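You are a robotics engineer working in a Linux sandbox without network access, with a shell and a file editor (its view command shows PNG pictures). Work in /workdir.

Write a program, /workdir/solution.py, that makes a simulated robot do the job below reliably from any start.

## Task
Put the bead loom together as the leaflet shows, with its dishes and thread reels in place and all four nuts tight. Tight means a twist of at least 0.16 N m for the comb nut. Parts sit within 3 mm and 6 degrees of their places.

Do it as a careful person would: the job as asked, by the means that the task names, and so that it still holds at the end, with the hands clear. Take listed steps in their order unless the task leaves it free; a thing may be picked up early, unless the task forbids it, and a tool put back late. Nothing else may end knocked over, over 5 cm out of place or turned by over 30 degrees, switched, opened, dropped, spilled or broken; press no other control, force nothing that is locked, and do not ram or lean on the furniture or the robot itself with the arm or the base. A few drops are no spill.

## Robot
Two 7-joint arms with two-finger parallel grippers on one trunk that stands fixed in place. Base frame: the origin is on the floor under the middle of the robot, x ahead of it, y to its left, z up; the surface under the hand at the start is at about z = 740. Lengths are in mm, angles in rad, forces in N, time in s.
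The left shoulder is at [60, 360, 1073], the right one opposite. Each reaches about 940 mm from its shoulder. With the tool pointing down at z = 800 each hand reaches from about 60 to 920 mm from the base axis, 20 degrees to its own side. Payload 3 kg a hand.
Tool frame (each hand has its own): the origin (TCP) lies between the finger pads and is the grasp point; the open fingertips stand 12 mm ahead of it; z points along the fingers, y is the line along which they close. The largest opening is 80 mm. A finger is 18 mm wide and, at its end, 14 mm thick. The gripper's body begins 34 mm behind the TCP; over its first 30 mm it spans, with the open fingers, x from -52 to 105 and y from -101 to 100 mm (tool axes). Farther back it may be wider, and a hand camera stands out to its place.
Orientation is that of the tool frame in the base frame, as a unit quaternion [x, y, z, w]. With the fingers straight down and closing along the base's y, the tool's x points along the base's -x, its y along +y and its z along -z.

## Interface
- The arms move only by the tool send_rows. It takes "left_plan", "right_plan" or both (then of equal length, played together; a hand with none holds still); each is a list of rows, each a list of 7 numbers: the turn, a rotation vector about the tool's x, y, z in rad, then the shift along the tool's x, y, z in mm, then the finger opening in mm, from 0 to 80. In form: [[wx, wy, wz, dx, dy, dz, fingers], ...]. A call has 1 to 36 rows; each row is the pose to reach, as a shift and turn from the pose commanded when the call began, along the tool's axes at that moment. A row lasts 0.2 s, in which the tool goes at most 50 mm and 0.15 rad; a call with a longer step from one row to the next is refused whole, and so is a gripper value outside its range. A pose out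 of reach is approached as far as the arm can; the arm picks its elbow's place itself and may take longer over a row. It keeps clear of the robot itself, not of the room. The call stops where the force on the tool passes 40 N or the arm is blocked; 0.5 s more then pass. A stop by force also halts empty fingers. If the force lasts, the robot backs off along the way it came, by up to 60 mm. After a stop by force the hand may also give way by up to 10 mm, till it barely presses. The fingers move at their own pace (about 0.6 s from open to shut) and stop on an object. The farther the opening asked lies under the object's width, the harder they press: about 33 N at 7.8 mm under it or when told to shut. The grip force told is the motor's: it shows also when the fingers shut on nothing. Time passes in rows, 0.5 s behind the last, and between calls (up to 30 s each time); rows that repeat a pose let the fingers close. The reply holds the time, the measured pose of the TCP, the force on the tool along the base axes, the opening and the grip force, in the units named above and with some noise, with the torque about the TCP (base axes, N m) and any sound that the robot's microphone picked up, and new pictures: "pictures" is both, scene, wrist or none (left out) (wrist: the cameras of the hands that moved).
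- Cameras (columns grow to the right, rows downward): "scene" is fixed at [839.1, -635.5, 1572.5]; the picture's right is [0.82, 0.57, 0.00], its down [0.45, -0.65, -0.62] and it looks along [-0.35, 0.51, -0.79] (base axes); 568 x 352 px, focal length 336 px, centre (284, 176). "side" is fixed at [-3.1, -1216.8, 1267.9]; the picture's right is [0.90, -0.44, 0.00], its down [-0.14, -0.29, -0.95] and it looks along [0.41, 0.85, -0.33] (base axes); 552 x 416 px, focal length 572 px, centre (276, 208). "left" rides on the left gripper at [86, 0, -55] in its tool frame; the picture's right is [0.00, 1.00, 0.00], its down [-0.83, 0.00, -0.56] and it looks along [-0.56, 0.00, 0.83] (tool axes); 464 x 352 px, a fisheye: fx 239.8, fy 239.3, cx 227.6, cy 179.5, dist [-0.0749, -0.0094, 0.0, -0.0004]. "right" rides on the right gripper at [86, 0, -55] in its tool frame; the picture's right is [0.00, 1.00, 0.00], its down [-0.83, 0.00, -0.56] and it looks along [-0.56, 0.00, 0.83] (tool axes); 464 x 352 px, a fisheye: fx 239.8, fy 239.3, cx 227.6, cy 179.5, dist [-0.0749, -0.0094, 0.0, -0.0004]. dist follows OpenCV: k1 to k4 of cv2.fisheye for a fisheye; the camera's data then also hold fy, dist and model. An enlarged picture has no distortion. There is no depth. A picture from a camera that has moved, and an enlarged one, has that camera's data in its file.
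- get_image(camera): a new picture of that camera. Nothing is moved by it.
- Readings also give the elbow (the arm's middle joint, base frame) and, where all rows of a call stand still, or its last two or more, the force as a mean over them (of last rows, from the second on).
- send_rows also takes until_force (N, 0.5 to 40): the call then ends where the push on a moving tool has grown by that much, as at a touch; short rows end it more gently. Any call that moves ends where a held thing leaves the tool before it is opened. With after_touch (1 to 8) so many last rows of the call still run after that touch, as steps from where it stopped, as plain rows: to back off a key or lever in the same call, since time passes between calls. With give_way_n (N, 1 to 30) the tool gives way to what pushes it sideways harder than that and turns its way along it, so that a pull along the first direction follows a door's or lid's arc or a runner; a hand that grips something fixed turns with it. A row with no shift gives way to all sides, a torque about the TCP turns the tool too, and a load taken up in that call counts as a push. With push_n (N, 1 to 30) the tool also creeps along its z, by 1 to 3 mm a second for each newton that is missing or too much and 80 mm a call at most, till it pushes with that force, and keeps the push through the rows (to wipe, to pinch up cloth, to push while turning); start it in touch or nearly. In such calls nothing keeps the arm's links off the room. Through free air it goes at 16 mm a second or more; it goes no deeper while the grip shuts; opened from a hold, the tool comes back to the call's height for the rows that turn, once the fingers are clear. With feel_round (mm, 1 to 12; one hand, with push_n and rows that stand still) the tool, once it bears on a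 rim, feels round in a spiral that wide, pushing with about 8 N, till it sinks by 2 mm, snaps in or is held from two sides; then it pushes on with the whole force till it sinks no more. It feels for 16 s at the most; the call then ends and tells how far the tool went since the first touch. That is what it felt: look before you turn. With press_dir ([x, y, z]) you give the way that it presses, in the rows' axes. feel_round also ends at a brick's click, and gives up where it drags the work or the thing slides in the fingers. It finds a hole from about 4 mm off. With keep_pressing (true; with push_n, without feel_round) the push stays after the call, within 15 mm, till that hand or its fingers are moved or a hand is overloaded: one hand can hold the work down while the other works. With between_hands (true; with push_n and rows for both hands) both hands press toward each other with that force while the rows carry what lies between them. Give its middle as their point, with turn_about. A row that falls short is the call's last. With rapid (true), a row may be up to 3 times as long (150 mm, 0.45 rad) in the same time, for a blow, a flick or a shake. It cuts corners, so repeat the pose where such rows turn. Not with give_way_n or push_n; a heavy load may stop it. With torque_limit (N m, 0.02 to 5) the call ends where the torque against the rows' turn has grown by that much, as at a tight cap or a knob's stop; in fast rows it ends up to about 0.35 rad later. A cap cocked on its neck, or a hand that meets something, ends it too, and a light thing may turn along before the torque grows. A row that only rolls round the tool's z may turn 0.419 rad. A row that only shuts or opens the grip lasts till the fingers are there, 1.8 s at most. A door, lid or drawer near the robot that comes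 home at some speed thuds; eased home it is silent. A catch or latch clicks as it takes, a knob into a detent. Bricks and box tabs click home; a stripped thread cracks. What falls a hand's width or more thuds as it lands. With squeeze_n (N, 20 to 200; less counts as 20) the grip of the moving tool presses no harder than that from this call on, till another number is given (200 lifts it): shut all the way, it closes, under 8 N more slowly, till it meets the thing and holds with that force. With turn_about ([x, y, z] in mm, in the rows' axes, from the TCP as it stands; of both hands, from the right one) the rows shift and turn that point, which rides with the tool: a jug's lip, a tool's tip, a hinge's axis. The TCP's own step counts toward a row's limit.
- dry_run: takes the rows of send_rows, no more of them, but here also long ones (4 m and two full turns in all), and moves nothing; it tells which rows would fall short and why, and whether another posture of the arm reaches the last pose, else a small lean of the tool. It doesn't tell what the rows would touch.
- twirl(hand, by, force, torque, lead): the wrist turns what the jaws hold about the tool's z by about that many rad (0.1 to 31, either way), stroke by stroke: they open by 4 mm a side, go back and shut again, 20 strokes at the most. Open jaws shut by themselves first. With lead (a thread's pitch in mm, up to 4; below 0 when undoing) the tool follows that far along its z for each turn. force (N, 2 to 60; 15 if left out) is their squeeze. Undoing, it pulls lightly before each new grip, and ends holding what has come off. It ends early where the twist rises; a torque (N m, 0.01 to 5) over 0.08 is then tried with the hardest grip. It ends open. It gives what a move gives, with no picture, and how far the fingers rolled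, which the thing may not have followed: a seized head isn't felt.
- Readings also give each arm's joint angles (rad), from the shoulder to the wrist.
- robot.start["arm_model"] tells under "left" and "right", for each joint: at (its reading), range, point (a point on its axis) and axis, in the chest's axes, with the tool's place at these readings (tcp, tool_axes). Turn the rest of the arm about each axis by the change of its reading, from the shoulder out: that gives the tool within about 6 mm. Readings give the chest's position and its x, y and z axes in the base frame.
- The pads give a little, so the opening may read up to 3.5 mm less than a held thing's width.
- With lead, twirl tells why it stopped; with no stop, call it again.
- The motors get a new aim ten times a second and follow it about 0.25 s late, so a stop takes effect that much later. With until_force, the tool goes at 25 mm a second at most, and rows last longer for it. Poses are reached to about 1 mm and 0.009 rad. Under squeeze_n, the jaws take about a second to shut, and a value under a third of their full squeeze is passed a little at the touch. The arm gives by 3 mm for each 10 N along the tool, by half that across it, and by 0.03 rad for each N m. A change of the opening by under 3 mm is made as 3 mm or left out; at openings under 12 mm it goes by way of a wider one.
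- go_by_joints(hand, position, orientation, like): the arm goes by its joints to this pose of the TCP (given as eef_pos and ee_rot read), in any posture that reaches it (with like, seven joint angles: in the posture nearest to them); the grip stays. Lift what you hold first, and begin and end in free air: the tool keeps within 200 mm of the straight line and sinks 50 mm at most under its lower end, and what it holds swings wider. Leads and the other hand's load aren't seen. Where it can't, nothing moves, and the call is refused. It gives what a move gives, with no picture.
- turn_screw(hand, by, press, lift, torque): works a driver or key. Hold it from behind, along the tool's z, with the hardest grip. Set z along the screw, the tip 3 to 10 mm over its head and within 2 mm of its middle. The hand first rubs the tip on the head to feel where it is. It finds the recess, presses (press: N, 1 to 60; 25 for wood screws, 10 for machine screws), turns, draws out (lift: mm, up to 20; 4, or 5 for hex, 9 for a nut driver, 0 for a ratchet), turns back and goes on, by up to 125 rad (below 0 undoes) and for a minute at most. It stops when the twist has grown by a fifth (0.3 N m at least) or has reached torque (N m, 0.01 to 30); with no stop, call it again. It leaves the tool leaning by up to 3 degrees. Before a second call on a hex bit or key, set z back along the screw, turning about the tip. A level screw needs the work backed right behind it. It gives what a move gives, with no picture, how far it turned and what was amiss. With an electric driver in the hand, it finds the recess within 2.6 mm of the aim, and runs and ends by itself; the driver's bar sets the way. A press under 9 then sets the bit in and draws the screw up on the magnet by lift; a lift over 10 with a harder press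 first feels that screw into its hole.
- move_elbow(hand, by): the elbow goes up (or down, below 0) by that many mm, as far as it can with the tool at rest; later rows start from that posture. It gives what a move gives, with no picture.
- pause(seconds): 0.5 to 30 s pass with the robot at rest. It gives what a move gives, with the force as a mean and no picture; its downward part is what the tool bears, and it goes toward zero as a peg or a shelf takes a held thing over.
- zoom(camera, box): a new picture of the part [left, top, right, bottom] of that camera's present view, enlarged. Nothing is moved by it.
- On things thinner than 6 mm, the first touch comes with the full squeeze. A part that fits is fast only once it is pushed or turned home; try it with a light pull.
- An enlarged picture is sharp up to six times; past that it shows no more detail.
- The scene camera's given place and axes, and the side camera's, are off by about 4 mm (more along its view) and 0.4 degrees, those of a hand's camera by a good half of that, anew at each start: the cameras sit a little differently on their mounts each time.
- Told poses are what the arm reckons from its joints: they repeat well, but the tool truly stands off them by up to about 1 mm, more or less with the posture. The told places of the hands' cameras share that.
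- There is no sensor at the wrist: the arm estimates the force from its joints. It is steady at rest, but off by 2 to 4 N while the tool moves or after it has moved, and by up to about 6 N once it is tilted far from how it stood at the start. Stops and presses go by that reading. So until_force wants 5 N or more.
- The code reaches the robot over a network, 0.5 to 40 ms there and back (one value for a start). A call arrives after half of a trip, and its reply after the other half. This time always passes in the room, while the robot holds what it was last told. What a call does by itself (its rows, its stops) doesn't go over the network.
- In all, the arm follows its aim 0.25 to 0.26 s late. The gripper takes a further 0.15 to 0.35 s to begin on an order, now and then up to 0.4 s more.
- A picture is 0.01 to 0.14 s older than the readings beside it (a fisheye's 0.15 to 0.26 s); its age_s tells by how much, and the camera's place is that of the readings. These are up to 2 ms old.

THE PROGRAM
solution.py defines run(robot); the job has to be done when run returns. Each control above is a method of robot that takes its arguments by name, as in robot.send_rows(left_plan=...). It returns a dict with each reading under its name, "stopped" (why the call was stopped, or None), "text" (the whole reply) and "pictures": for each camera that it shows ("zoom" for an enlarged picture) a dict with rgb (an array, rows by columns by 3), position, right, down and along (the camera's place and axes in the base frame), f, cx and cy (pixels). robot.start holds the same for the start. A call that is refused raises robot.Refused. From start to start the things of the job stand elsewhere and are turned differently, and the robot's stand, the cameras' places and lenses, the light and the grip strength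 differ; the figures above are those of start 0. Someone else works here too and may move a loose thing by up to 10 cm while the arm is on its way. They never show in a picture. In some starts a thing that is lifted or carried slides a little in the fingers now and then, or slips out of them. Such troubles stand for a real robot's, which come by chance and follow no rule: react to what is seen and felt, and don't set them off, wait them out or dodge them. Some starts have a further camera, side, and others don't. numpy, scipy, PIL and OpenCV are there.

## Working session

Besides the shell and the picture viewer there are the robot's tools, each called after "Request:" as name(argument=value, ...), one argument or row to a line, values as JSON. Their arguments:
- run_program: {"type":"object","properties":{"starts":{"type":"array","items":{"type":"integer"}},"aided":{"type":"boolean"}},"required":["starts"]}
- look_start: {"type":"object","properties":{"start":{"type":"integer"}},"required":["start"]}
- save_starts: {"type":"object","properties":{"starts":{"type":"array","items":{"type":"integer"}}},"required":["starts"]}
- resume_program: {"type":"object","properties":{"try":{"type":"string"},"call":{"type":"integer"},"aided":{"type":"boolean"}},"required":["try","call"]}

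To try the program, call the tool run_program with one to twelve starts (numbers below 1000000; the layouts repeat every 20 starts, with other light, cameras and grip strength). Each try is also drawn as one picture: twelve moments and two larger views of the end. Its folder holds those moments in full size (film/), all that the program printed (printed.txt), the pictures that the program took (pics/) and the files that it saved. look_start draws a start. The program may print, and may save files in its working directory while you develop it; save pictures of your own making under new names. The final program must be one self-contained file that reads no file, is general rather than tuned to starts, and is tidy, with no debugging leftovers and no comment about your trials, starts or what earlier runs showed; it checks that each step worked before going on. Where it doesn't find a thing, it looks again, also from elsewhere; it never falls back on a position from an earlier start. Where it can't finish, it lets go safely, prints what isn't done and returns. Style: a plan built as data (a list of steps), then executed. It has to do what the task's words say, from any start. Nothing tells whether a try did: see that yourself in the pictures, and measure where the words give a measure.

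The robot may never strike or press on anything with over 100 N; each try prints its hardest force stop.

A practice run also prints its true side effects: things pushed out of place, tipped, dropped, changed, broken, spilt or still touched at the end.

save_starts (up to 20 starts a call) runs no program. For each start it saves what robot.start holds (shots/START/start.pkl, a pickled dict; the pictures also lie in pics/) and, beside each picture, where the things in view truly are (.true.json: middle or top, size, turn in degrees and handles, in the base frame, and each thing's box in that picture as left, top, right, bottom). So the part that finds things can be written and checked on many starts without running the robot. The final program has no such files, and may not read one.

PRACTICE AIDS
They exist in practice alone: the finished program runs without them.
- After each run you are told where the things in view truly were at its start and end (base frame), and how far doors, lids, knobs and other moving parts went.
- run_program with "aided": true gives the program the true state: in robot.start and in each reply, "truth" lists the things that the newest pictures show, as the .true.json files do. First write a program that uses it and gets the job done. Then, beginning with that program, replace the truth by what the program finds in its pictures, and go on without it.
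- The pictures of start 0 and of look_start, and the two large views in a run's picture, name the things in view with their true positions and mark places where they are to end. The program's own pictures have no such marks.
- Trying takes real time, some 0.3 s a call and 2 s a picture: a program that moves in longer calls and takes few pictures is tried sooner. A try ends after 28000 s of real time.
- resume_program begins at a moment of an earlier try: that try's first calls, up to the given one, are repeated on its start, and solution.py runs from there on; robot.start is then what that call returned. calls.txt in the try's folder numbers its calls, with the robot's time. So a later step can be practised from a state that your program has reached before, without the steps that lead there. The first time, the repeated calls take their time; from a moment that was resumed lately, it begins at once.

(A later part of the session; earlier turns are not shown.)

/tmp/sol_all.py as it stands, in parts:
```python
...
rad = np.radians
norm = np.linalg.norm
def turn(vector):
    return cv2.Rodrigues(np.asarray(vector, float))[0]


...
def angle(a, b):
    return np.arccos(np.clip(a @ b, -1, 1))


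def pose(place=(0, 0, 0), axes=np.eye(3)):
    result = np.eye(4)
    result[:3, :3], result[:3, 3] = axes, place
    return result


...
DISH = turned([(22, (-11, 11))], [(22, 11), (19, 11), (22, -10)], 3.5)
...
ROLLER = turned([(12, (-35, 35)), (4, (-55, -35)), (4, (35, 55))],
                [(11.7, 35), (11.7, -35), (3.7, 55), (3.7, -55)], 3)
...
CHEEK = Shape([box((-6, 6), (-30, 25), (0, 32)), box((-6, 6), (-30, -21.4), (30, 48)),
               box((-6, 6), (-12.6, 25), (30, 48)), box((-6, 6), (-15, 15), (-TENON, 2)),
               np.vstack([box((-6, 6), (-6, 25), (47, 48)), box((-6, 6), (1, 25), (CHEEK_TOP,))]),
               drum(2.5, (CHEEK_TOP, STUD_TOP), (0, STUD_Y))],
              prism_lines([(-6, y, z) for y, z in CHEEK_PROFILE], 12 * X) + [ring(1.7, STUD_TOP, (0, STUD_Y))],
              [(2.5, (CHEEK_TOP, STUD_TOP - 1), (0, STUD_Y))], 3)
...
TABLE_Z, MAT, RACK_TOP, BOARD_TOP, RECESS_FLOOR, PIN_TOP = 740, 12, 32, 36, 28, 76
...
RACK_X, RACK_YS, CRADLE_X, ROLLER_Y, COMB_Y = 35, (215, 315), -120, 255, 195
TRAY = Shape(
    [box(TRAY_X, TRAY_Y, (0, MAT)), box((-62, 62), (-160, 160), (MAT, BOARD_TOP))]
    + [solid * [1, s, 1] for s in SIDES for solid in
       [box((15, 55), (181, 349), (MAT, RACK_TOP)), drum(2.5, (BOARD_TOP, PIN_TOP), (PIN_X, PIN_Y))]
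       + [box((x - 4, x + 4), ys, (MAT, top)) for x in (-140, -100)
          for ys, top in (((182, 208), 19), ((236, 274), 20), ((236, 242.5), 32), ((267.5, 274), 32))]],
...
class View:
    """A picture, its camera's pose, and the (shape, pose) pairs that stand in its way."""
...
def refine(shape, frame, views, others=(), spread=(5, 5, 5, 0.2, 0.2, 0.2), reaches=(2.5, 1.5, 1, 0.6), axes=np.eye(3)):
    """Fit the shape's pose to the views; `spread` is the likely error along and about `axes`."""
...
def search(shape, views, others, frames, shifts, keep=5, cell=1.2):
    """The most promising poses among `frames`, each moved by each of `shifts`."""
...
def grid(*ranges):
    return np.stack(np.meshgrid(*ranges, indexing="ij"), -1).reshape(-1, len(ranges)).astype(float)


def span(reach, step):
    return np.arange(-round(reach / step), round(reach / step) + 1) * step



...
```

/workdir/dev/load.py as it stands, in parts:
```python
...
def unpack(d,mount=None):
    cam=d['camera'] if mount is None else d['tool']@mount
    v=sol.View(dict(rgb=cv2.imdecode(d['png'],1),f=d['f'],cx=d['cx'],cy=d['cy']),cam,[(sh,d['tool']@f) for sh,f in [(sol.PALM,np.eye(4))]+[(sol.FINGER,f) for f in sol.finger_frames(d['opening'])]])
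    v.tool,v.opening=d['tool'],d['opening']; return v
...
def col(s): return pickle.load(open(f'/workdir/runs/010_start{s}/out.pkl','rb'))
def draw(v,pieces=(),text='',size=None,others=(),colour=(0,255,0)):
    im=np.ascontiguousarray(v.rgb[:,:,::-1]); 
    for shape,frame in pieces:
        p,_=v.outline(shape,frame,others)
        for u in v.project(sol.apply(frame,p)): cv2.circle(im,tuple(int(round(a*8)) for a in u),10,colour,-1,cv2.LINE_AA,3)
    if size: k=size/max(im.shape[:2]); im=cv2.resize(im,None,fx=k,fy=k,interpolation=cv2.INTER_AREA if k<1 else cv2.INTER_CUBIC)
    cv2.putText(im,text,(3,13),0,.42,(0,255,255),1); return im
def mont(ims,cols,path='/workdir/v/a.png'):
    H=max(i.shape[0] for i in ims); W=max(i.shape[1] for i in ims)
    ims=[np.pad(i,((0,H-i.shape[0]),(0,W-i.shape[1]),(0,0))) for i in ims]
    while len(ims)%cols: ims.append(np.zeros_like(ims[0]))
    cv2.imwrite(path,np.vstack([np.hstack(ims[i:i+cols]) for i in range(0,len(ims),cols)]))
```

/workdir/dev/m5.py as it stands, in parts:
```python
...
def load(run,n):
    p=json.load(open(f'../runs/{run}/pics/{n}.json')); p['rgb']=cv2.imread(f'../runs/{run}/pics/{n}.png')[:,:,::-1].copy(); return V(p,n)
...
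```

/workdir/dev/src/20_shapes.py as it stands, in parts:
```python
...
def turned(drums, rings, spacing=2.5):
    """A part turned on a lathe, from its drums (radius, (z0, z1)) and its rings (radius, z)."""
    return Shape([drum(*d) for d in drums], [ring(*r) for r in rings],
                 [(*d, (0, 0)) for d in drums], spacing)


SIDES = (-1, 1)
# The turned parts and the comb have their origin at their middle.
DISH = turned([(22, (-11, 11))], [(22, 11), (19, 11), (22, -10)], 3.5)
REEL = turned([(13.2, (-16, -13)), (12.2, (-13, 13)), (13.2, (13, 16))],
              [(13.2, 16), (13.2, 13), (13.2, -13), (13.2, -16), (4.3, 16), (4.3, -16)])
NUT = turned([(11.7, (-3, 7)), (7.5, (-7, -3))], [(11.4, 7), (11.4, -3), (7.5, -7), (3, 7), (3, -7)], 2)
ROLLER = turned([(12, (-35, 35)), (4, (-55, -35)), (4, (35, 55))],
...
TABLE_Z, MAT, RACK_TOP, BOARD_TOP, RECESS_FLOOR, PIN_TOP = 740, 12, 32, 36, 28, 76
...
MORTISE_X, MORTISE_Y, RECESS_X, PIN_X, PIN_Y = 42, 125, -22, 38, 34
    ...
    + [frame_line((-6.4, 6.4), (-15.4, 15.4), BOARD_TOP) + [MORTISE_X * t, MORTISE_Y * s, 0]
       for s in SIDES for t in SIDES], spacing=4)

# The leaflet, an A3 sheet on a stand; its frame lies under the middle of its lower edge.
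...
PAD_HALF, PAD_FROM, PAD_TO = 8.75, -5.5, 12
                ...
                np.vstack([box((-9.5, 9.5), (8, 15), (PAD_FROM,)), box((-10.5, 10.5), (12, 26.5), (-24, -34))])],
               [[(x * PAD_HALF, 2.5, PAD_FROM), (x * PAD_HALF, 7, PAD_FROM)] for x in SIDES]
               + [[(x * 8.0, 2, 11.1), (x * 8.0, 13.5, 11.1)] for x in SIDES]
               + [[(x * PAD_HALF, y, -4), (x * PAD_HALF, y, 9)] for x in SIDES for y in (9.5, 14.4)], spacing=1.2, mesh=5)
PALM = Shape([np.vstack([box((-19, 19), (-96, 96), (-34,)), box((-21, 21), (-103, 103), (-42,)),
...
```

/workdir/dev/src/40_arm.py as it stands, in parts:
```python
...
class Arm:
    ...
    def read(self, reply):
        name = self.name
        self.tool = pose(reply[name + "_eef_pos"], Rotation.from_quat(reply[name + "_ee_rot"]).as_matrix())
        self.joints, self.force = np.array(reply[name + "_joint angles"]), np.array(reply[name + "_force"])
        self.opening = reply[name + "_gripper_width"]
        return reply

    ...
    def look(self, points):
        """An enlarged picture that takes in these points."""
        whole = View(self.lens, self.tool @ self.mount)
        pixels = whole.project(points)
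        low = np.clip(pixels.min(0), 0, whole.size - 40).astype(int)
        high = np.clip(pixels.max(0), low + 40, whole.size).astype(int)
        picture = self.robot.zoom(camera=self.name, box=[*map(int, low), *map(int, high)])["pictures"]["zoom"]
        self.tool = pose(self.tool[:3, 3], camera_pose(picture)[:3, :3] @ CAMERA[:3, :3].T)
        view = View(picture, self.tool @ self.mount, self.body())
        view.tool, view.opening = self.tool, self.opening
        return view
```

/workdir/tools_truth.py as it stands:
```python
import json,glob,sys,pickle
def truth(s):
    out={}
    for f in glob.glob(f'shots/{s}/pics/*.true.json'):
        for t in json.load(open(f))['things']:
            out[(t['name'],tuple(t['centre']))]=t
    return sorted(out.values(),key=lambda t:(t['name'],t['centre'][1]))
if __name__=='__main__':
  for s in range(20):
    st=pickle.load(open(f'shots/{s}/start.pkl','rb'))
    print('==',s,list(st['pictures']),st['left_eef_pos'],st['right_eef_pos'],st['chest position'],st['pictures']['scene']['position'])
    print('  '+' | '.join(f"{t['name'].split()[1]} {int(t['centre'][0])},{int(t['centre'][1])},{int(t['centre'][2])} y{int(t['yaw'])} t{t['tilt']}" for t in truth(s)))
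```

```bash
cd /workdir/dev; cat load.py build.py x_collect.py t_cal.py lay.py
```

```text
"""exec all src files into a module named sol"""
import glob,types,sys,pickle,os
os.chdir('/workdir'); sys.path.insert(0,'/workdir')
def source(): return '\n'.join(open(f).read() for f in sorted(glob.glob('/workdir/dev/src/*.py')))
sol=types.ModuleType('sol'); sys.modules['sol']=sol
open('/tmp/sol_all.py','w').write(source())
exec(compile(source(),'/tmp/sol_all.py','exec'),sol.__dict__)
import numpy as np; np.set_printoptions(precision=2,suppress=True,linewidth=170)
from tools_truth import truth
def start(s): return pickle.load(open(f'/workdir/shots/{s}/start.pkl','rb'))
def centre(s):
    return np.mean([t['centre'][:2] for t in truth(s) if 'roller' in t['name']],0)+[120,0]
import cv2
def unpack(d,mount=None):
    cam=d['camera'] if mount is None else d['tool']@mount
    v=sol.View(dict(rgb=cv2.imdecode(d['png'],1),f=d['f'],cx=d['cx'],cy=d['cy']),cam,[(sh,d['tool']@f) for sh,f in [(sol.PALM,np.eye(4))]+[(sol.FINGER,f) for f in sol.finger_frames(d['opening'])]])
    v.tool,v.opening=d['tool'],d['opening']; return v
COL=[0,1,3,4,6,8,10,11,12,13,15,17]
def col(s): return pickle.load(open(f'/workdir/runs/010_start{s}/out.pkl','rb'))
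def draw(v,pieces=(),text='',size=None,others=(),colour=(0,255,0)):
    im=np.ascontiguousarray(v.rgb[:,:,::-1]); 
    for shape,frame in pieces:
        p,_=v.outline(shape,frame,others)
        for u in v.project(sol.apply(frame,p)): cv2.circle(im,tuple(int(round(a*8)) for a in u),10,colour,-1,cv2.LINE_AA,3)
    if size: k=size/max(im.shape[:2]); im=cv2.resize(im,None,fx=k,fy=k,interpolation=cv2.INTER_AREA if k<1 else cv2.INTER_CUBIC)
    cv2.putText(im,text,(3,13),0,.42,(0,255,255),1); return im
def mont(ims,cols,path='/workdir/v/a.png'):
    H=max(i.shape[0] for i in ims); W=max(i.shape[1] for i in ims)
    ims=[np.pad(i,((0,H-i.shape[0]),(0,W-i.shape[1]),(0,0))) for i in ims]
    while len(ims)%cols: ims.append(np.zeros_like(ims[0]))
    cv2.imwrite(path,np.vstack([np.hstack(ims[i:i+cols]) for i in range(0,len(ims),cols)]))
"""build.py [extra files...]: solution.py = src + extras"""
import glob,sys
src='\n'.join(open(f).read() for f in sorted(glob.glob('/workdir/dev/src/*.py')))
src+=''.join('\n\n'+open(f).read() for f in sys.argv[1:])
compile(src,'solution.py','exec')
open('/workdir/solution.py','w').write(src.rstrip()+'\n')
import pickle, time, traceback
def pack(v):
    return dict(png=cv2.imencode('.png',v.rgb)[1],camera=v.camera,tool=v.tool,opening=v.opening,f=v.focal,cx=v.centre[0]+.5,cy=v.centre[1]+.5)
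def run(robot):
    np.set_printoptions(precision=1,suppress=True)
    out={}
    try: collect(robot,out)
    except Exception: print(traceback.format_exc())
    pickle.dump(out,open('out.pkl','wb'))
def collect(robot,out):
    room=Room(robot)
    room.tray,q=find_tray([View(p) for p in robot.start['pictures'].values()]); room.tray=pose(room.tray[:3,3]); room.table=room.tray
    T=room.tray
    things={}
    for c in robot.start['pictures']:
        for t in robot.get_image(camera=c)['truth']: things[(t['name'],tuple(t['centre']))]=t
    out['truth']=list(things.values()); out['tray']=T
    class K: pass
    for s in SIDES:
        for y in RACK_YS:
            p=K(); p.kind=K(); p.kind.shape=CHEEK; p.frame=T@pose((RACK_X,s*y,RACK_TOP),np.diag([-s,-s,1.])); room.parts.append(p)
        p=K(); p.kind=K(); p.kind.shape=ROLLER; p.frame=T@pose((CRADLE_X,s*ROLLER_Y,32),turn(Y*np.pi/2)); room.parts.append(p)
    rel=room.relief()
    for arm in room.arms:
        n=arm.name; s=arm.side
        def go(goal,op=80):
            ok=travel(room,arm,goal,rel,op)
            print(n,ok,goal[:3,3],'err',arm.tool[:3,3]-goal[:3,3],arm.joints)
            return ok
        for x in (-235,10):
            for y in (130,380)[::1 if x<0 else -1]:
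                if go(vantage(apply(T,(x,s*y,0)),0,0,330)):
                    for k,xs in enumerate(((-30,115),(115,260))):
                        out[f'survey_{n}_{x}_{y}_{k}']=pack(arm.look(apply(T,box(np.add(xs,x),(s*y-135,s*y+135),(0,)))))
                    if x>0 and y==130:
                        out[f'leaf_{n}']=pack(arm.look(apply(T,box((90,200),(-300,300),(0,90)))))
        for k,(yaw,slant,op) in enumerate(((0,.2,80),(0,.7,50),(-s*1.57,.5,24),(-s*3.0,.3,80),(s*1.2,.5,24))):
            if go(vantage(apply(T,(0,s*80,BOARD_TOP)),yaw,slant,190),op):
                out[f'board_{n}_{k}']=pack(arm.look(apply(T,box((-66,66),(s*5,s*165),(BOARD_TOP,)))))
                if k<3:
                    for side in SIDES if op>30 else (0,):
                        out[f'finger_{n}_{k}_{side}']=pack(arm.look(apply(arm.tool,box((-14,14),(side*(op/2+7)-(16 if side else 32),side*(op/2+7)+(16 if side else 32)),(-12,16)))))
        for i,t in enumerate(out['truth']):
            c=np.array(t['centre'])
            if ((c[1]-T[1,3])*s>0) != (min(np.hypot(c[0]-60,abs(c[1])-360),999)<310) and any(k in t['name'] for k in('dish','reel','nut')):
                r=32 if 'dish' in t['name'] else 26
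                pts=c+np.vstack([r*np.eye(3),-r*np.eye(3)])*[1,1,.6]
                for k,(yaw,slant) in enumerate(((0,.2),(0,.82),(-s*1.57,.82))):
                    try: out[f'thing_{i}_{k}']=dict(pack(go_and_look(room,arm,rel,pts+[0,0,0],yaw,slant,150)),arm=n)
                    except Setback as e: print(t,e)
    arm=room.arms[1]
    if travel(room,arm,pose(apply(T,(-120,-20,330)),turn(-Y*.35)@DOWN),rel,80):
        out['leaflet']=pack(arm.look(apply(T,box((120,270),(-230,230),(0,260)))))
    print('clock',robot.pause(seconds=0.5)['clock'])
from load import *
from sol import *
import time
def cal(o,n,ks=(0,1,2,3,4),fing=False,verbose=False):
    views=[unpack(o[f'board_{n}_{k}']) for k in ks if f'board_{n}_{k}' in o]
    tray=o['tray']; x=np.zeros(12)
    def mount(c): return nudged(CAMERA,c[:6])
    def where(c): return nudged(tray,c[6:])
    for reaches in ((12,8,6,4),(3,2,1.5),(1,.6,.6)):
        S=[]
        for v in views:
            v.camera=v.tool@mount(x)
            S.append((v,TRAY,where(x),(),lambda c,v=v: invert(v.tool@mount(c))@where(c)))
        x,sup=adjust(S,x,[3,3,3,.005,.005,.005,15,15,1,.002,.002,.03],reaches)
    return mount(x),where(x),x,[s.mean() for s in sup],views
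if __name__=='__main__':
  res={}
  for s in COL:
    o=col(s)
    for n in('left','right'):
        t=time.time()
        m,tr,x,sup,views=cal(o,n); res[s,n]=m,tr
        _,tr3,x3,_,_=cal(o,n,(0,1,2))
        print(s,n,'mount',x[:3],np.degrees(x[3:6]),'tray',tr[:3,3]-[*centre(s),740],np.degrees(x[9:]),np.array(sup),'3v',x3[:3]-x[:3])
        if s==3 and n=='left': mont([draw(v,[(TRAY,tr)],size=380) for v in views],5)
  pickle.dump(res,open('dev/cal.pkl','wb'))
import sys; sys.path.insert(0,'.')
from tools_truth import truth
import numpy as np
for s in range(20):
    T=truth(s)
    rol=[t for t in T if 'roller' in t['name']]
    c=np.mean([t['centre'][:2] for t in rol],0)+[120,0]
    out=[]
    for t in T:
        if any(k in t['name'] for k in('dish','reel','nut')):
            p=np.array(t['centre'])-[*c,740]
            out.append(f"{t['name'].split()[-1][0]}({p[0]:.0f},{p[1]:.0f},{p[2]:.0f}|{t.get('tilt',0) or 0:.0f})")
    print(s,c,' '.join(sorted(out)))
print(truth(0)[0])
```

```bash
cd /workdir/dev; python lay.py; cat ../shots/0/pics/*scene*.true.json 2>/dev/null | head -60; ls ../shots/0 ../shots/0/pics
```

```text
0 [nan nan] 
1 [nan nan] 
2 [nan nan] 
3 [nan nan] 
4 [nan nan] 
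5 [nan nan] 
6 [nan nan] 
7 [nan nan] 
8 [nan nan] 
9 [nan nan] 
10 [nan nan] 
11 [nan nan] 
12 [nan nan] 
13 [nan nan] 
14 [nan nan] 
15 [nan nan] 
16 [nan nan] 
17 [nan nan] 
18 [nan nan] 
19 [nan nan] 
{"time_s": 0.0, "things": [{"name": "loom cheek", "centre": [630.0, 153.0, 808.0], "size": [55.0, 12.0, 104.0], "yaw": -90.0, "tilt": 0, "foot_top_z": [756.0, 860.0], "box": [362, 125, 376, 148]}, {"name": "loom cheek", "centre": [630.0, 253.0, 808.0], "size": [55.0, 12.0, 104.0], "yaw": -90.0, "tilt": 0, "foot_top_z": [756.0, 860.0], "box": [375, 107, 388, 130]}, {"name": "loom cheek", "centre": [630.0, -282.0, 808.0], "size": [55.0, 12.0, 104.0], "yaw": 90.0, "tilt": 0, "foot_top_z": [756.0, 860.0], "box": [287, 220, 303, 251]}, {"name": "loom cheek", "centre": [630.0, -382.0, 808.0], "size": [55.0, 12.0, 104.0], "yaw": 90.0, "tilt": 0, "foot_top_z": [756.0, 860.0], "box": [263, 252, 281, 283]}, {"name": "warp roller", "centre": [475.0, 190.0, 772.0], "size": [24.0, 24.0, 110.0], "yaw": 90.0, "tilt": 90, "foot_top_z": [760.0, 784.0], "box": [317, 111, 346, 125]}, {"name": "warp comb", "centre": [475.0, 130.0, 768.0], "size": [16.0, 108.0, 18.0], "yaw": -90.0, "tilt": 0, "foot_top_z": [759.0, 776.0], "box": [308, 121, 338, 138]}, {"name": "bead dish", "centre": [384.0, -47.0, 759.0], "size": [44.0, 44.0, 22.0], "yaw": -101.0, "tilt": 26, "foot_top_z": [738.0, 780.0], "box": [264, 144, 278, 158]}, {"name": "thread reel", "centre": [505.0, -364.0, 768.0], "size": [27.0, 26.0, 32.0], "yaw": 125.0, "tilt": 0, "foot_top_z": [752.0, 784.0], "box": [232, 235, 244, 250]}, {"name": "warp roller", "centre": [475.0, -320.0, 772.0], "size": [24.0, 24.0, 110.0], "yaw": 90.0, "tilt": 90, "foot_top_z": [760.0, 784.0], "box": [223, 213, 256, 235]}, {"name": "warp comb", "centre": [475.0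, -260.0, 768.0], "size": [16.0, 108.0, 18.0], "yaw": -90.0, "tilt": 0, "foot_top_z": [759.0, 776.0], "box": [236, 198, 270, 222]}, {"name": "bead dish", "centre": [672.0, -337.0, 763.0], "size": [44.0, 44.0, 22.0], "yaw": -93.0, "tilt": 0, "foot_top_z": [752.0, 774.0], "box": [288, 259, 306, 279]}, {"name": "thread reel", "centre": [591.0, 237.0, 768.0], "size": [27.0, 26.0, 32.0], "yaw": 148.0, "tilt": 0, "foot_top_z": [752.0, 784.0], "box": [363, 118, 372, 130]}, {"name": "comb nut", "centre": [535.0, 245.0, 759.0], "size": [24.0, 23.0, 14.0], "yaw": -44.0, "tilt": 0, "foot_top_z": [752.0, 766.0], "box": [350, 115, 357, 121]}, {"name": "comb nut", "centre": [396.0, 282.0, 759.0], "size": [24.0, 23.0, 14.0], "yaw": 30.0, "tilt": 0, "foot_top_z": [752.0, 766.0], "box": [321, 95, 328, 101]}, {"name": "comb nut", "centre": [427.0, -444.0, 751.0], "size": [24.0, 23.0, 14.0], "yaw": 17.0, "tilt": 59, "foot_top_z": [733.0, 769.0], "box": [191, 248, 200, 258]}, {"name": "comb nut", "centre": [649.0, -464.0, 747.0], "size": [24.0, 23.0, 14.0], "yaw": -150.0, "tilt": 0, "foot_top_z": [740.0, 754.0], "box": [254, 303, 265, 314]}]}../shots/0:
pics
start.pkl

../shots/0/pics:
000_left.json
000_left.png
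000_left.true.json
000_right.json
000_right.png
000_right.true.json
000_scene.json
000_scene.png
000_scene.true.json
000_side.json
000_side.png
000_side.true.json
numpy/_core/fromnumeric.py:3860: RuntimeWarning: Mean of empty slice.
  return _methods._mean(a, axis=axis, dtype=dtype,
numpy/_core/_methods.py:144: RuntimeWarning: invalid value encountered in scalar divide
  ret = ret.dtype.type(ret / rcount)
Traceback (most recent call last):
  File "/workdir/dev/lay.py", line 14, in <module>
    print(truth(0)[0])
          ~~~~~~~~^^^
IndexError: list index out of range
```

View /workdir/start0/pics/000_scene.png

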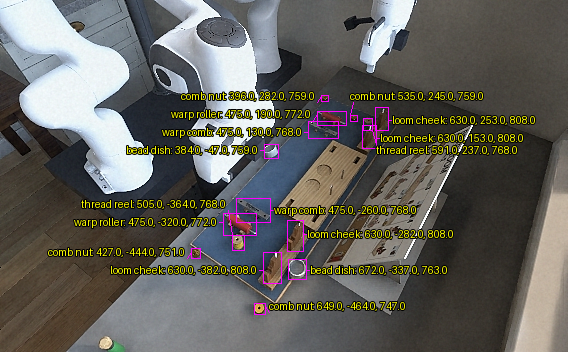

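```bash
cd /workdir; python dev/lay.py; cat tools_truth.py; cat dev/explib.py | head -80; ls runs/010_start0 runs/007_start0; tail -5 runs/010_start0/calls.txt
```

```text
0 [595. -65.] d(-211,18,19|26) d(77,-272,23|0) n(-168,-379,11|59) n(-199,347,19|0) n(-60,310,19|0) n(54,-399,7|0) r(-4,302,28|0) r(-90,-299,28|0)
1 [695.  35.] d(-215,10,18|22) d(-225,309,11|0) n(-128,395,7|0) n(-165,-110,19|0) n(-23,-257,19|0) n(110,342,7|0) r(-100,-131,28|0) r(-225,-360,16|0)
2 [545. -65.] d(-225,114,11|0) d(-228,-158,11|0) n(-16,414,7|0) n(-19,-283,19|0) n(-235,190,7|0) n(121,-304,7|0) r(-119,132,28|0) r(-92,424,16|0)
3 [545. -15.] d(-187,-11,23|0) d(-223,-129,17|17) n(-230,-360,7|0) n(115,-343,7|0) n(126,249,7|0) n(41,383,11|90) r(-127,-121,28|0) r(-238,-248,13|90)
4 [495. -65.] d(-18,-229,23|0) d(-190,-34,23|0) n(-210,160,10|30) n(24,406,7|0) n(70,-356,19|0) n(93,-283,11|90) r(-223,324,16|0) r(3,-396,16|0)
5 [545.  35.] d(-139,-25,23|0) d(-209,146,20|29) n(-141,99,19|0) n(-186,-116,19|0) n(-4,-252,19|0) n(-93,158,19|0) r(-180,-332,28|0) r(-221,230,16|0)
6 [495.  35.] d(-211,-140,19|26) d(-222,-28,17|17) n(-141,34,19|0) n(-191,84,19|0) n(-28,-310,19|0) n(119,-319,7|0) r(-198,139,28|0) r(-220,-289,16|0)
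7 [545. -65.] d(-222,-69,17|17) d(-225,130,11|0) n(-232,-365,7|0) n(-90,116,19|0) n(103,-295,7|0) n(106,251,7|0) r(-19,210,28|0) r(-236,20,16|0)
8 [595. -65.] d(-168,348,23|0) d(-222,56,11|0) n(-181,-397,7|0) n(-21,200,19|0) n(-210,253,10|50) n(-219,-348,7|0) r(-106,323,28|0) r(-139,-88,28|0)
9 [595. -65.] d(-125,-340,23|0) d(-212,-149,19|24) n(-103,380,10|33) n(-17,-269,19|0) n(-210,191,10|50) n(-225,-49,7|0) r(-187,8,28|0) r(-194,-384,16|0)
10 [495. -15.] d(-32,-323,23|0) d(-82,335,23|0) n(-168,-400,7|0) n(-221,194,7|0) n(-24,227,19|0) n(89,-280,11|57) r(-122,105,28|0) r(-27,331,28|0)
11 [595. -65.] d(-226,63,11|0) d(88,258,20|32) n(-16,-203,19|0) n(-16,285,19|0) n(-214,-112,11|90) n(50,395,7|0) r(-206,407,16|0) r(-223,-67,13|90)
12 [645.  35.] d(-100,123,23|0) d(-162,-59,23|0) n(-185,-124,19|0) n(-220,339,7|0) n(76,-252,19|0) n(92,170,7|0) r(-216,77,16|0) r(0,397,13|90)
13 [495.  35.] d(-223,-44,11|0) d(-223,90,11|0) n(-230,-336,7|0) n(-235,237,7|0) n(-236,-238,7|0) n(-66,417,7|0) r(-165,-419,16|0) r(-51,361,28|0)
14 [595. -65.] d(-147,-73,23|0) d(-156,357,23|0) n(-159,-349,19|0) n(-214,191,7|0) n(-230,-153,7|0) n(-230,358,7|0) r(-148,-153,28|0) r(-233,29,16|0)
15 [545. -15.] d(-196,137,23|0) d(90,-245,19|28) n(-211,-359,11|90) n(-3,310,19|0) n(1,239,19|0) n(30,-416,7|0) r(-126,-389,16|0) r(-218,-53,16|0)
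16 [645.  85.] d(-192,-92,23|0) d(-215,-235,18|22) n(-192,23,19|0) n(-210,207,10|50) n(-212,-394,7|0) n(104,-293,7|0) r(-11,-319,28|0) r(-192,140,28|0)
17 [595.  85.] d(-222,-132,17|17) d(-226,-262,11|0) n(-120,-385,7|0) n(-213,395,7|0) n(-31,214,19|0) n(94,-309,7|0) r(-166,400,16|0) r(95,97,16|0)
18 [495. -65.] d(-113,114,23|0) d(-132,-73,23|0) n(-214,-160,7|0) n(-25,325,19|0) n(-7,-294,19|0) n(19,398,7|0) r(-166,404,13|90) r(-7,-232,28|0)
19 [545.  35.] d(-14,247,23|0) d(-16,-293,23|0) n(-123,-354,19|0) n(-223,240,7|0) n(-236,175,7|0) n(134,-289,7|0) r(-190,37,28|0) r(-194,-297,28|0)
{'name': 'bead dish', 'centre': [672.0, -337.0, 763.0], 'size': [44.0, 44.0, 22.0], 'yaw': -93.0, 'tilt': 0, 'foot_top_z': [752.0, 774.0], 'box': [20, 139, 36, 159]}
import json,glob,sys,pickle
def truth(s):
    out={}
    for f in glob.glob(f'shots/{s}/pics/*.true.json'):
        for t in json.load(open(f))['things']:
            out[(t['name'],tuple(t['centre']))]=t
    return sorted(out.values(),key=lambda t:(t['name'],t['centre'][1]))
if __name__=='__main__':
  for s in range(20):
    st=pickle.load(open(f'shots/{s}/start.pkl','rb'))
    print('==',s,list(st['pictures']),st['left_eef_pos'],st['right_eef_pos'],st['chest position'],st['pictures']['scene']['position'])
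    print('  '+' | '.join(f"{t['name'].split()[1]} {int(t['centre'][0])},{int(t['centre'][1])},{int(t['centre'][2])} y{int(t['yaw'])} t{t['tilt']}" for t in truth(s)))
import numpy as np, cv2, pickle, time, json
from scipy.spatial.transform import Rotation as Rot
DOWN=np.array([[-1,0,0],[0,1,0],[0,0,-1.]])
CAM_P=np.array([86,0,-55.]); CAM_R=np.array([[0,1,0],[-0.827,0,-0.562],[-0.562,0,0.827]]).T
def fish(p,X):
    d=np.atleast_2d(X)-p['position']; c=np.c_[d@p['right'],d@p['down'],d@p['along']]
    if p.get('model')=='fisheye':
        r=np.hypot(c[:,0],c[:,1]); th=np.arctan2(r,c[:,2]); k=p['dist']
        td=th*(1+k[0]*th**2+k[1]*th**4+k[2]*th**6+k[3]*th**8)
        return np.c_[p['cx']+p['f']*td*c[:,0]/np.maximum(r,1e-9),p['cy']+p['fy']*td*c[:,1]/np.maximum(r,1e-9)]
    return np.c_[p['cx']+p['f']*c[:,0]/c[:,2],p['cy']+p.get('fy',p['f'])*c[:,1]/c[:,2]]
class X:
    def __init__(s,robot):
        s.r=robot; s.last=robot.start; s.out={}
    def pose(s,h): return np.array(s.last[h+'_eef_pos']),Rot.from_quat(s.last[h+'_ee_rot']).as_matrix()
    def go(s,h,p,R):
        s.last=s.r.go_by_joints(hand=h,position=list(map(float,p)),orientation=Rot.from_matrix(R).as_quat().tolist())
    def look(s,h,target,dist,yaw=0,pitch=0):
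        # camera axis pitched from straight down by pitch (deg) toward heading yaw
        R=Rot.from_euler('z',yaw,degrees=True).as_matrix()@Rot.from_euler('y',34.2-pitch,degrees=True).as_matrix()@DOWN
        a=R@CAM_R[:,2]
        s.go(h,np.array(target)-dist*a-R@CAM_P,R)
    def cam(s,h):
        if h in('scene','side'): return s.r.start['pictures'][h]
        p,R=s.pose(h); C=R@CAM_R; d=dict(s.r.start['pictures'][h]); d.update(position=p+R@CAM_P,right=C[:,0],down=C[:,1],along=C[:,2]); return d
    def zoom(s,name,h,target,half):
        c=s.cam(h); u=fish(c,np.array(target,float))[0]; w=half/np.linalg.norm(np.array(target)-c['position'])*c['f']
        t=time.time()
        r=s.r.zoom(camera=h,box=[max(0,int(u[0]-w)),max(0,int(u[1]-w)),min(c['rgb'].shape[1],int(u[0]+w)),min(c['rgb'].shape[0],int(u[1]+w))])
        p=r['pictures']['zoom']; p=dict(p); p['tcp']=s.pose(h) if h in('left','right') else None; p['truth']=r.get('truth'); s.out[name]=p
        cv2.imwrite(name+'.png',p['rgb'][:,:,::-1])
    def save(s): pickle.dump(s.out,open('out.pkl','wb'))
def rows_to(p0,R0,p1,R1,grip,step=40,ang=0.14,minrows=1):
    w=Rot.from_matrix(R0.T@R1).as_rotvec(); d=R0.T@(np.array(p1,float)-p0)
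    n=max(minrows,int(np.ceil(np.linalg.norm(d)/step)),int(np.ceil(np.linalg.norm(w)/ang)))
    return [[*map(float,w*(i/n)),*map(float,d*(i/n)),float(grip)] for i in range(1,n+1)]
def _mv(s,h,p,R=None,grip=None,step=40,hold=0,**kw):
    if not hasattr(s,'cmd'): s.cmd={}
    p0,R0=s.cmd.get(h) or s.pose(h)
    if R is None: R=R0
    s.cmd[h]=(np.array(p,float),R)
    if not hasattr(s,'g'): s.g={'left':80,'right':80}
    if grip is not None: s.g[h]=grip
    rows=rows_to(p0,R0,p,R,s.g[h],step)
    rows+=[rows[-1]]*hold
    s.last=s.r.send_rows(**{h+'_plan':rows},**kw)
    p1,R1=s.pose(h)
    s.err=(p1-np.array(p),Rot.from_matrix(R1@R.T).as_rotvec())
    if s.last['stopped'] or (np.linalg.norm(s.err[0])>1.8 and np.linalg.norm(s.last[h+'_force'])<4): s.cmd[h]=None
    return s.last
X.mv=_mv
def _go(s,h,p,R):
    p0,R0=s.pose(h)
    z=max(p0[2],p[2],950)
    if p0[2]<z-1 and np.hypot(*(p0-p)[:2])>5: s.mv(h,[p0[0],p0[1],z])
    if p[2]<z-1: s.mv(h,[p[0],p[1],z],R)
    s.mv(h,p,R,hold=1)
X.go=_go
def yawR(yaw,tilt=0): return Rot.from_euler('z',yaw,degrees=True).as_matrix()@Rot.from_euler('y',tilt,degrees=True).as_matrix()@DOWN
def _info(s,h,tag=''):
    r=s.last; print(tag,'t',r['clock'],r[h+'_eef_pos'],'F',r[h+'_force'],'T',r[h+'_torque'],'w',r[h+'_gripper_width'],r[h+'_gripper_force'],'stop',(r['stopped'] or '')[:140],{k:v for k,v in r.items() if not k.startswith(('left','right','chest','stopped')) and k not in('text','pictures','truth','clock','stopped')})
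X.info=_info
runs/007_start0:
calls.txt
comb_above.png
comb_done.png
comb_hand.png
comb_pre.png
comb_side.png
film
film.png
nut_above.png
nut_hand.png
nut_pre.png
nut_side.png
nut_touch.png
nut_tw0.png
nut_tw1.png
nut_tw2.png
nut_tw3.png
nut_tw4.png
out.pkl
pics
printed.txt
r_above.png
solution.py

runs/010_start0:
calls.txt
film
film.png
out.pkl
pics
printed.txt
solution.py
152 130.9 s zoom
153 130.9 s dry_run
154 134.2 s send_rows
155 134.2 s zoom
156 135.3 s pause
```

```bash
cd /workdir/dev; python - <<'E'
import re
p='src/20_shapes.py'; s=open(p).read()
s=s.replace('''DISH = turned([(22, (-11, 11))], [(22, 11), (19, 11), (22, -10)], 3.5)
REEL = turned([(13.2, (-16, -13)), (12.2, (-13, 13)), (13.2, (13, 16))],
              [(13.2, 16), (13.2, 13), (13.2, -13), (13.2, -16), (4.3, 16), (4.3, -16)])
NUT = turned([(11.7, (-3, 7)), (7.5, (-7, -3))], [(11.4, 7), (11.4, -3), (7.5, -7), (3, 7), (3, -7)], 2)''',
'''DISH = turned([(22, (-11, 11))], [(22, 11.05), (19, 11.05), (22, -10)], 3.5)
REEL = turned([(13.8, (-16.2, -13.1)), (13.1, (-13.1, 13.1)), (13.8, (13.1, 16.2))],
              [(r, z * up) for r, z in ((13.8, 16.2), (13.8, 13.1), (4.15, 16.2)) for up in SIDES])
NUT = turned([(11.9, (-3, 7)), (7.5, (-7, -3))], [(11.4, 7), (11.5, -3), (7.5, -7), (3.1, 7), (3.1, -7)], 2)''')
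s=s.replace('''               [[(x * PAD_HALF, 2.5, PAD_FROM), (x * PAD_HALF, 7, PAD_FROM)] for x in SIDES]
               + [[(x * 8.0, 2, 11.1), (x * 8.0, 13.5, 11.1)] for x in SIDES]
               + [[(x * PAD_HALF, y, -4), (x * PAD_HALF, y, 9)] for x in SIDES for y in (9.5, 14.4)], spacing=1.2, mesh=5)''',
'''               [[(x * PAD_HALF, y0, z0), (x * PAD_HALF, y1, z1)] for x in SIDES for y0, z0, y1, z1 in
                ((2.5, PAD_FROM, 7, PAD_FROM), (3, 9.75, 13, 9.75), (9.45, -4, 9.45, 8), (14.33, -4, 14.33, 8))],
               spacing=1.2, mesh=5)''')
s=s.replace('''       for s in SIDES for t in SIDES], spacing=4)''','''       for s in SIDES for t in SIDES],
    [(2.5, (BOARD_TOP + 2, PIN_TOP - 2), (PIN_X, PIN_Y * s)) for s in SIDES], spacing=4)''')
open(p,'w').write(s)
p='src/40_arm.py'; s=open(p).read()
s=s.replace('''        whole = View(self.lens, self.tool @ self.mount)
''','''        self.read(self.robot.pause(seconds=0.5))
        whole = View(self.lens, self.tool @ self.mount)
''')
open(p,'w').write(s)
E
cat > t_v.py <<'E'
from load import *; from sol import *
s=int(sys.argv[1]); o=col(s)
ims=[draw(unpack(o[k]),text=k,size=330) for k in o if k.startswith('survey')]
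mont(ims,4)
print([unpack(o[k]).size for k in o if k.startswith('survey')][:2])
E
rm -f ../v/a.png; python t_v.py 4
```

```text
[array([464, 464]), array([464, 464])]
```

View /workdir/v/a.png

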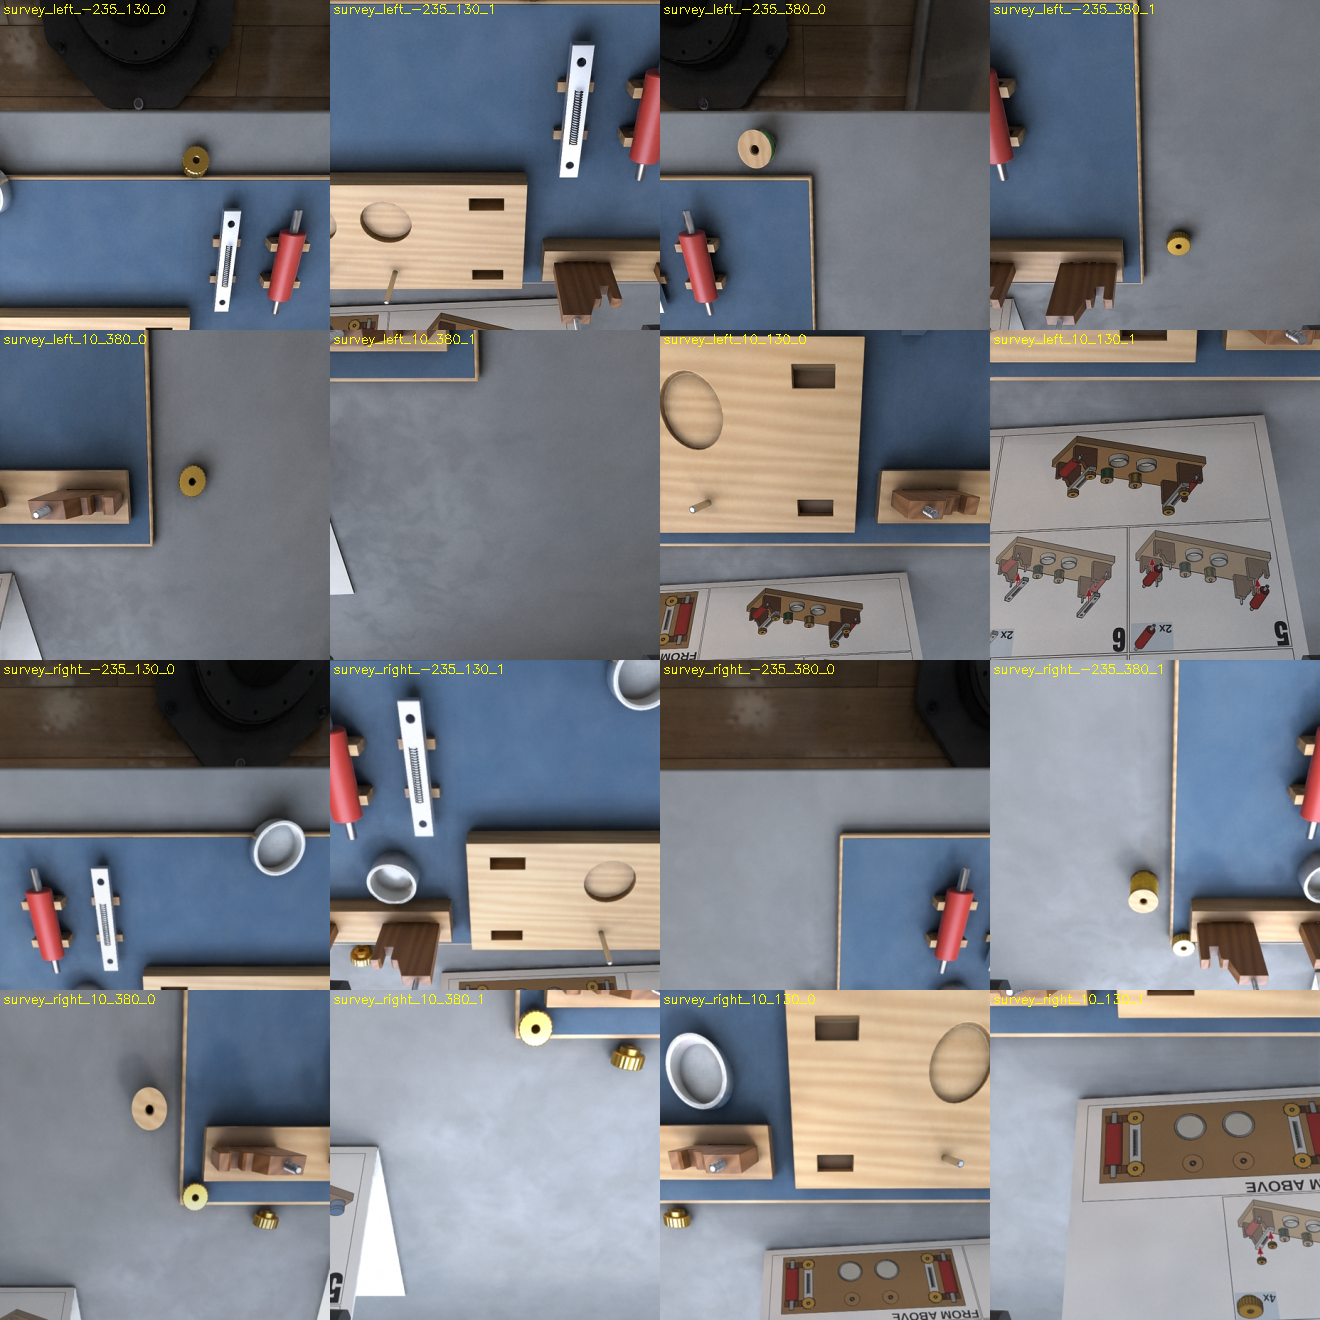

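```bash
cd /workdir/dev; cat > t_id.py <<'E'
from load import *; from sol import *
import time
from multiprocessing import Pool
cal=pickle.load(open('dev/cal.pkl','rb'))
def leanings(up_to, step=rad(15)):
    return [turn(Z * a) @ turn(Y * tilt) for tilt in np.arange(0, up_to + 0.01, step)
            for a in np.linspace(0, 2 * np.pi, max(1, round(2 * np.pi * np.sin(tilt) / step)), endpoint=False)]
K={'dish':(DISH,np.pi),'reel':(REEL,np.pi/2),'nut':(NUT,np.pi)}
def fixed(T):
    o=[(TRAY,T)]
    for s in SIDES:
        for y in RACK_YS: o.append((CHEEK,T@pose((RACK_X,s*y,RACK_TOP),np.diag([-s,-s,1.]))))
        o.append((ROLLER,T@pose((CRADLE_X,s*ROLLER_Y,32),turn(Y*np.pi/2))))
    return o
def one(s):
    o=col(s); res=[]; rng=np.random.default_rng(s)
    for i,t in enumerate(o['truth']):
        ks=[k for k in KS if f'thing_{i}_{k}' in o]
        if not ks: continue
        n=o[f'thing_{i}_{ks[0]}']['arm']; m,T=cal[s,n]
        views=[unpack(o[f'thing_{i}_{k}'],m) for k in ks]
        c=np.array(t['centre']); spot=c+rng.uniform(-8,8,3)
        others=[(sh,f) for sh,f in fixed(T) if norm(f[:3,3]-c)<sh.radius+70]
        t0=time.time(); out={}
        for name,(shape,upto) in K.items():
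            frames=[pose((*spot[:2],TABLE_Z+6-(shape.corners@a[2]).min()),a) for a in leanings(upto)]
            cand=search(shape,views,others,frames,grid(span(12,1.5),span(12,1.5),span(6,2)),keep=5)
            fits=[refine(shape,f,views,others) for f in cand]
            out[name]=max(fits,key=lambda f:f.evidence)
        true=t['name'].split()[-1]; f=out[true]
        txt=f"{s:2d} {true:4s} tilt {t['tilt']:3.0f}/{np.degrees(angle(f.frame[:3,2],Z)):5.1f} err {f.frame[:3,3]-c} share {f.share:.2f} ev {f.evidence:.1f} | "+' '.join(f'{k} {v.share:.2f} {v.evidence:.1f}' for k,v in out.items() if k!=true)+f' {time.time()-t0:.1f}s'
        res.append((txt,[draw(v,[(K[true][0],f.frame)],f'{s} {true} {f.share:.2f}',160,others) for v in views],f.share))
    return res
KS=(0,1)
if __name__=='__main__':
    with Pool(2) as p: R=sum(p.map(one,[0,3,4,8,11,15]),[])
    for r in R: print(r[0])
    R.sort(key=lambda r:r[2]); mont(sum([r[1] for r in R[:20]],[]),8)
E
rm -f ../v/a.png; OMP_NUM_THREADS=1 OPENBLAS_NUM_THREADS=1 python t_id.py
```

```text
 0 dish tilt  26/ 25.7 err [0.22 0.61 0.44] share 0.91 ev 7.0 | reel 0.38 -0.1 nut 0.37 -0.2 3.1s
 0 reel tilt   0/  0.3 err [-0.54 -0.57  0.07] share 0.83 ev 6.5 | dish 0.43 0.5 nut 0.51 1.5 3.6s
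 0 dish tilt   0/  0.1 err [-0.4  -0.55  0.12] share 0.87 ev 6.0 | reel 0.32 -1.0 nut 0.35 -0.5 3.2s
 0 reel tilt   0/  0.4 err [-0.24  0.78  0.31] share 0.81 ev 5.9 | dish 0.44 0.6 nut 0.47 1.1 2.9s
 0 nut  tilt   0/  1.2 err [-0.3   0.96  1.6 ] share 0.77 ev 4.4 | dish 0.41 0.4 reel 0.36 -0.3 3.2s
 0 nut  tilt   0/  4.6 err [-0.01  0.69 -0.35] share 0.74 ev 4.1 | dish 0.43 0.5 reel 0.36 -0.4 3.2s
 0 nut  tilt  59/ 59.7 err [-1.37 -0.34  0.29] share 0.85 ev 5.9 | dish 0.37 -0.2 reel 0.32 -1.0 2.8s
 0 nut  tilt   0/  0.4 err [-0.58 -0.45  0.07] share 0.82 ev 5.0 | dish 0.47 0.9 reel 0.36 -0.4 3.0s
 3 dish tilt   0/  0.4 err [-0.12  0.62 -0.09] share 0.85 ev 6.3 | reel 0.32 -1.0 nut 0.37 -0.2 2.8s
 3 reel tilt  90/ 90.1 err [ 0.51 -0.05 -0.32] share 0.86 ev 7.1 | dish 0.57 2.1 nut 0.72 4.4 2.8s
 3 dish tilt  17/ 17.1 err [ 0.39  0.72 -0.22] share 0.92 ev 6.8 | reel 0.34 -0.7 nut 0.32 -0.9 2.8s
 3 reel tilt   0/  0.9 err [0.24 0.74 0.13] share 0.87 ev 6.5 | dish 0.36 -0.1 nut 0.49 1.1 2.9s
 3 nut  tilt   0/  0.5 err [0.03 0.09 0.54] share 0.81 ev 5.0 | dish 0.38 0.1 reel 0.31 -1.2 2.7s
 3 nut  tilt  90/ 89.5 err [ 0.95 -0.05  0.29] share 0.81 ev 5.1 | dish 0.46 0.8 reel 0.36 -0.4 2.7s
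 3 nut  tilt   0/  1.0 err [ 0.55  0.81 -0.09] share 0.82 ev 5.0 | dish 0.35 -0.1 reel 0.29 -1.5 2.9s
 3 nut  tilt   0/  0.6 err [ 0.62 -0.13  0.38] share 0.84 ev 5.2 | dish 0.42 0.4 reel 0.34 -0.6 2.5s
 4 dish tilt   0/  0.1 err [-0.1   0.59 -0.04] share 0.92 ev 7.2 | reel 0.32 -1.0 nut 0.37 -0.2 2.5s
 4 reel tilt   0/  1.0 err [ 1.08  0.43 -0.38] share 0.84 ev 6.6 | dish 0.42 0.4 nut 0.56 2.1 3.4s
 4 dish tilt   0/  0.2 err [ 0.3   0.44 -0.19] share 0.86 ev 6.4 | reel 0.33 -0.9 nut 0.37 -0.2 3.6s
 4 reel tilt   0/  0.4 err [-0.27  0.39 -0.05] share 0.77 ev 5.6 | dish 0.45 0.7 nut 0.54 1.9 3.3s
 4 nut  tilt  30/ 29.9 err [ 0.    0.53 -1.58] share 0.75 ev 4.2 | dish 0.54 1.3 reel 0.44 0.8 3.5s
 4 nut  tilt   0/  1.0 err [-0.85  0.5   0.67] share 0.82 ev 5.1 | dish 0.27 -0.8 reel 0.35 -0.5 3.7s
 4 nut  tilt   0/  2.3 err [-0.02  0.89  0.4 ] share 0.81 ev 4.8 | dish 0.44 0.6 reel 0.44 0.7 3.8s
 4 nut  tilt  90/ 90.1 err [ 0.49  1.05 -0.03] share 0.82 ev 5.5 | dish 0.37 -0.1 reel 0.31 -1.0 3.8s
 8 dish tilt   0/  0.3 err [-0.7   0.39  0.68] share 0.90 ev 7.0 | reel 0.35 -0.6 nut 0.33 -0.6 2.9s
 8 reel tilt   0/  0.2 err [0.42 0.37 0.44] share 0.85 ev 6.8 | dish 0.40 0.2 nut 0.58 2.3 2.8s
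 8 dish tilt   0/  0.1 err [-0.18  0.62  0.13] share 0.84 ev 6.1 | reel 0.32 -1.1 nut 0.39 0.1 3.2s
 8 reel tilt   0/  0.3 err [-0.41  0.42  0.11] share 0.79 ev 5.9 | dish 0.37 -0.1 nut 0.42 0.4 3.8s
 8 nut  tilt  50/ 51.6 err [-1.23  0.89  1.56] share 0.78 ev 4.4 | dish 0.53 1.3 reel 0.40 0.1 3.4s
 8 nut  tilt   0/  0.6 err [-0.01  0.3  -0.76] share 0.81 ev 4.8 | dish 0.38 0.0 reel 0.33 -0.8 3.9s
 8 nut  tilt   0/  0.5 err [ 1.11 -0.16  0.19] share 0.83 ev 5.0 | dish 0.34 -0.3 reel 0.37 -0.3 3.8s
 8 nut  tilt   0/  1.9 err [ 0.97 -0.78  0.76] share 0.81 ev 4.8 | dish 0.52 1.2 reel 0.45 0.9 3.5s
11 dish tilt  32/ 31.3 err [-0.26  0.34  0.02] share 0.81 ev 6.0 | reel 0.36 -0.4 nut 0.32 -0.7 3.4s
11 reel tilt  90/ 94.0 err [ 2.24  0.71 -1.3 ] share 0.62 ev 3.6 | dish 0.61 2.5 nut 0.69 3.9 3.2s
11 dish tilt   0/  0.3 err [0.04 0.56 0.48] share 0.90 ev 6.9 | reel 0.35 -0.6 nut 0.35 -0.4 3.9s
11 reel tilt   0/  0.6 err [-0.09  0.31  0.65] share 0.86 ev 7.0 | dish 0.44 0.5 nut 0.49 1.3 3.2s
11 nut  tilt   0/  0.9 err [-0.04  0.68 -0.49] share 0.76 ev 4.4 | dish 0.53 1.2 reel 0.32 -1.0 3.3s
11 nut  tilt   0/  8.8 err [-0.37  1.14  1.28] share 0.75 ev 4.1 | dish 0.38 -0.0 reel 0.35 -0.5 3.7s
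11 nut  tilt   0/  1.3 err [-0.15  0.84  0.36] share 0.80 ev 4.8 | dish 0.38 0.1 reel 0.32 -0.8 3.6s
11 nut  tilt  90/ 90.3 err [0.52 0.56 0.22] share 0.84 ev 5.5 | dish 0.49 1.0 reel 0.36 -0.5 3.4s
15 dish tilt   0/  0.3 err [-0.16  0.05  0.27] share 0.89 ev 6.9 | reel 0.33 -1.0 nut 0.35 -0.5 2.9s
15 reel tilt   0/  1.4 err [ 0.27  0.27 -0.11] share 0.82 ev 6.4 | dish 0.53 1.7 nut 0.50 1.4 3.7s
15 dish tilt  28/ 27.3 err [-0.57 -0.47  0.27] share 0.78 ev 5.4 | reel 0.33 -0.9 nut 0.29 -1.0 3.7s
15 reel tilt   0/  0.3 err [-0.5  -0.2   0.43] share 0.86 ev 6.9 | dish 0.65 2.4 nut 0.45 0.7 3.1s
15 nut  tilt   0/  2.2 err [-0.22  0.51 -0.55] share 0.75 ev 4.1 | dish 0.64 2.4 reel 0.36 -0.3 3.5s
15 nut  tilt   0/  4.8 err [ 0.13 -0.26 -0.67] share 0.74 ev 4.0 | dish 0.37 0.0 reel 0.38 -0.1 3.3s
15 nut  tilt   0/  0.9 err [0.09 0.11 0.32] share 0.80 ev 4.7 | dish 0.33 -0.2 reel 0.28 -1.4 3.3s
15 nut  tilt  90/ 90.1 err [ 0.87  0.47 -0.4 ] share 0.79 ev 4.9 | dish 0.53 1.4 reel 0.44 0.7 3.0s
```

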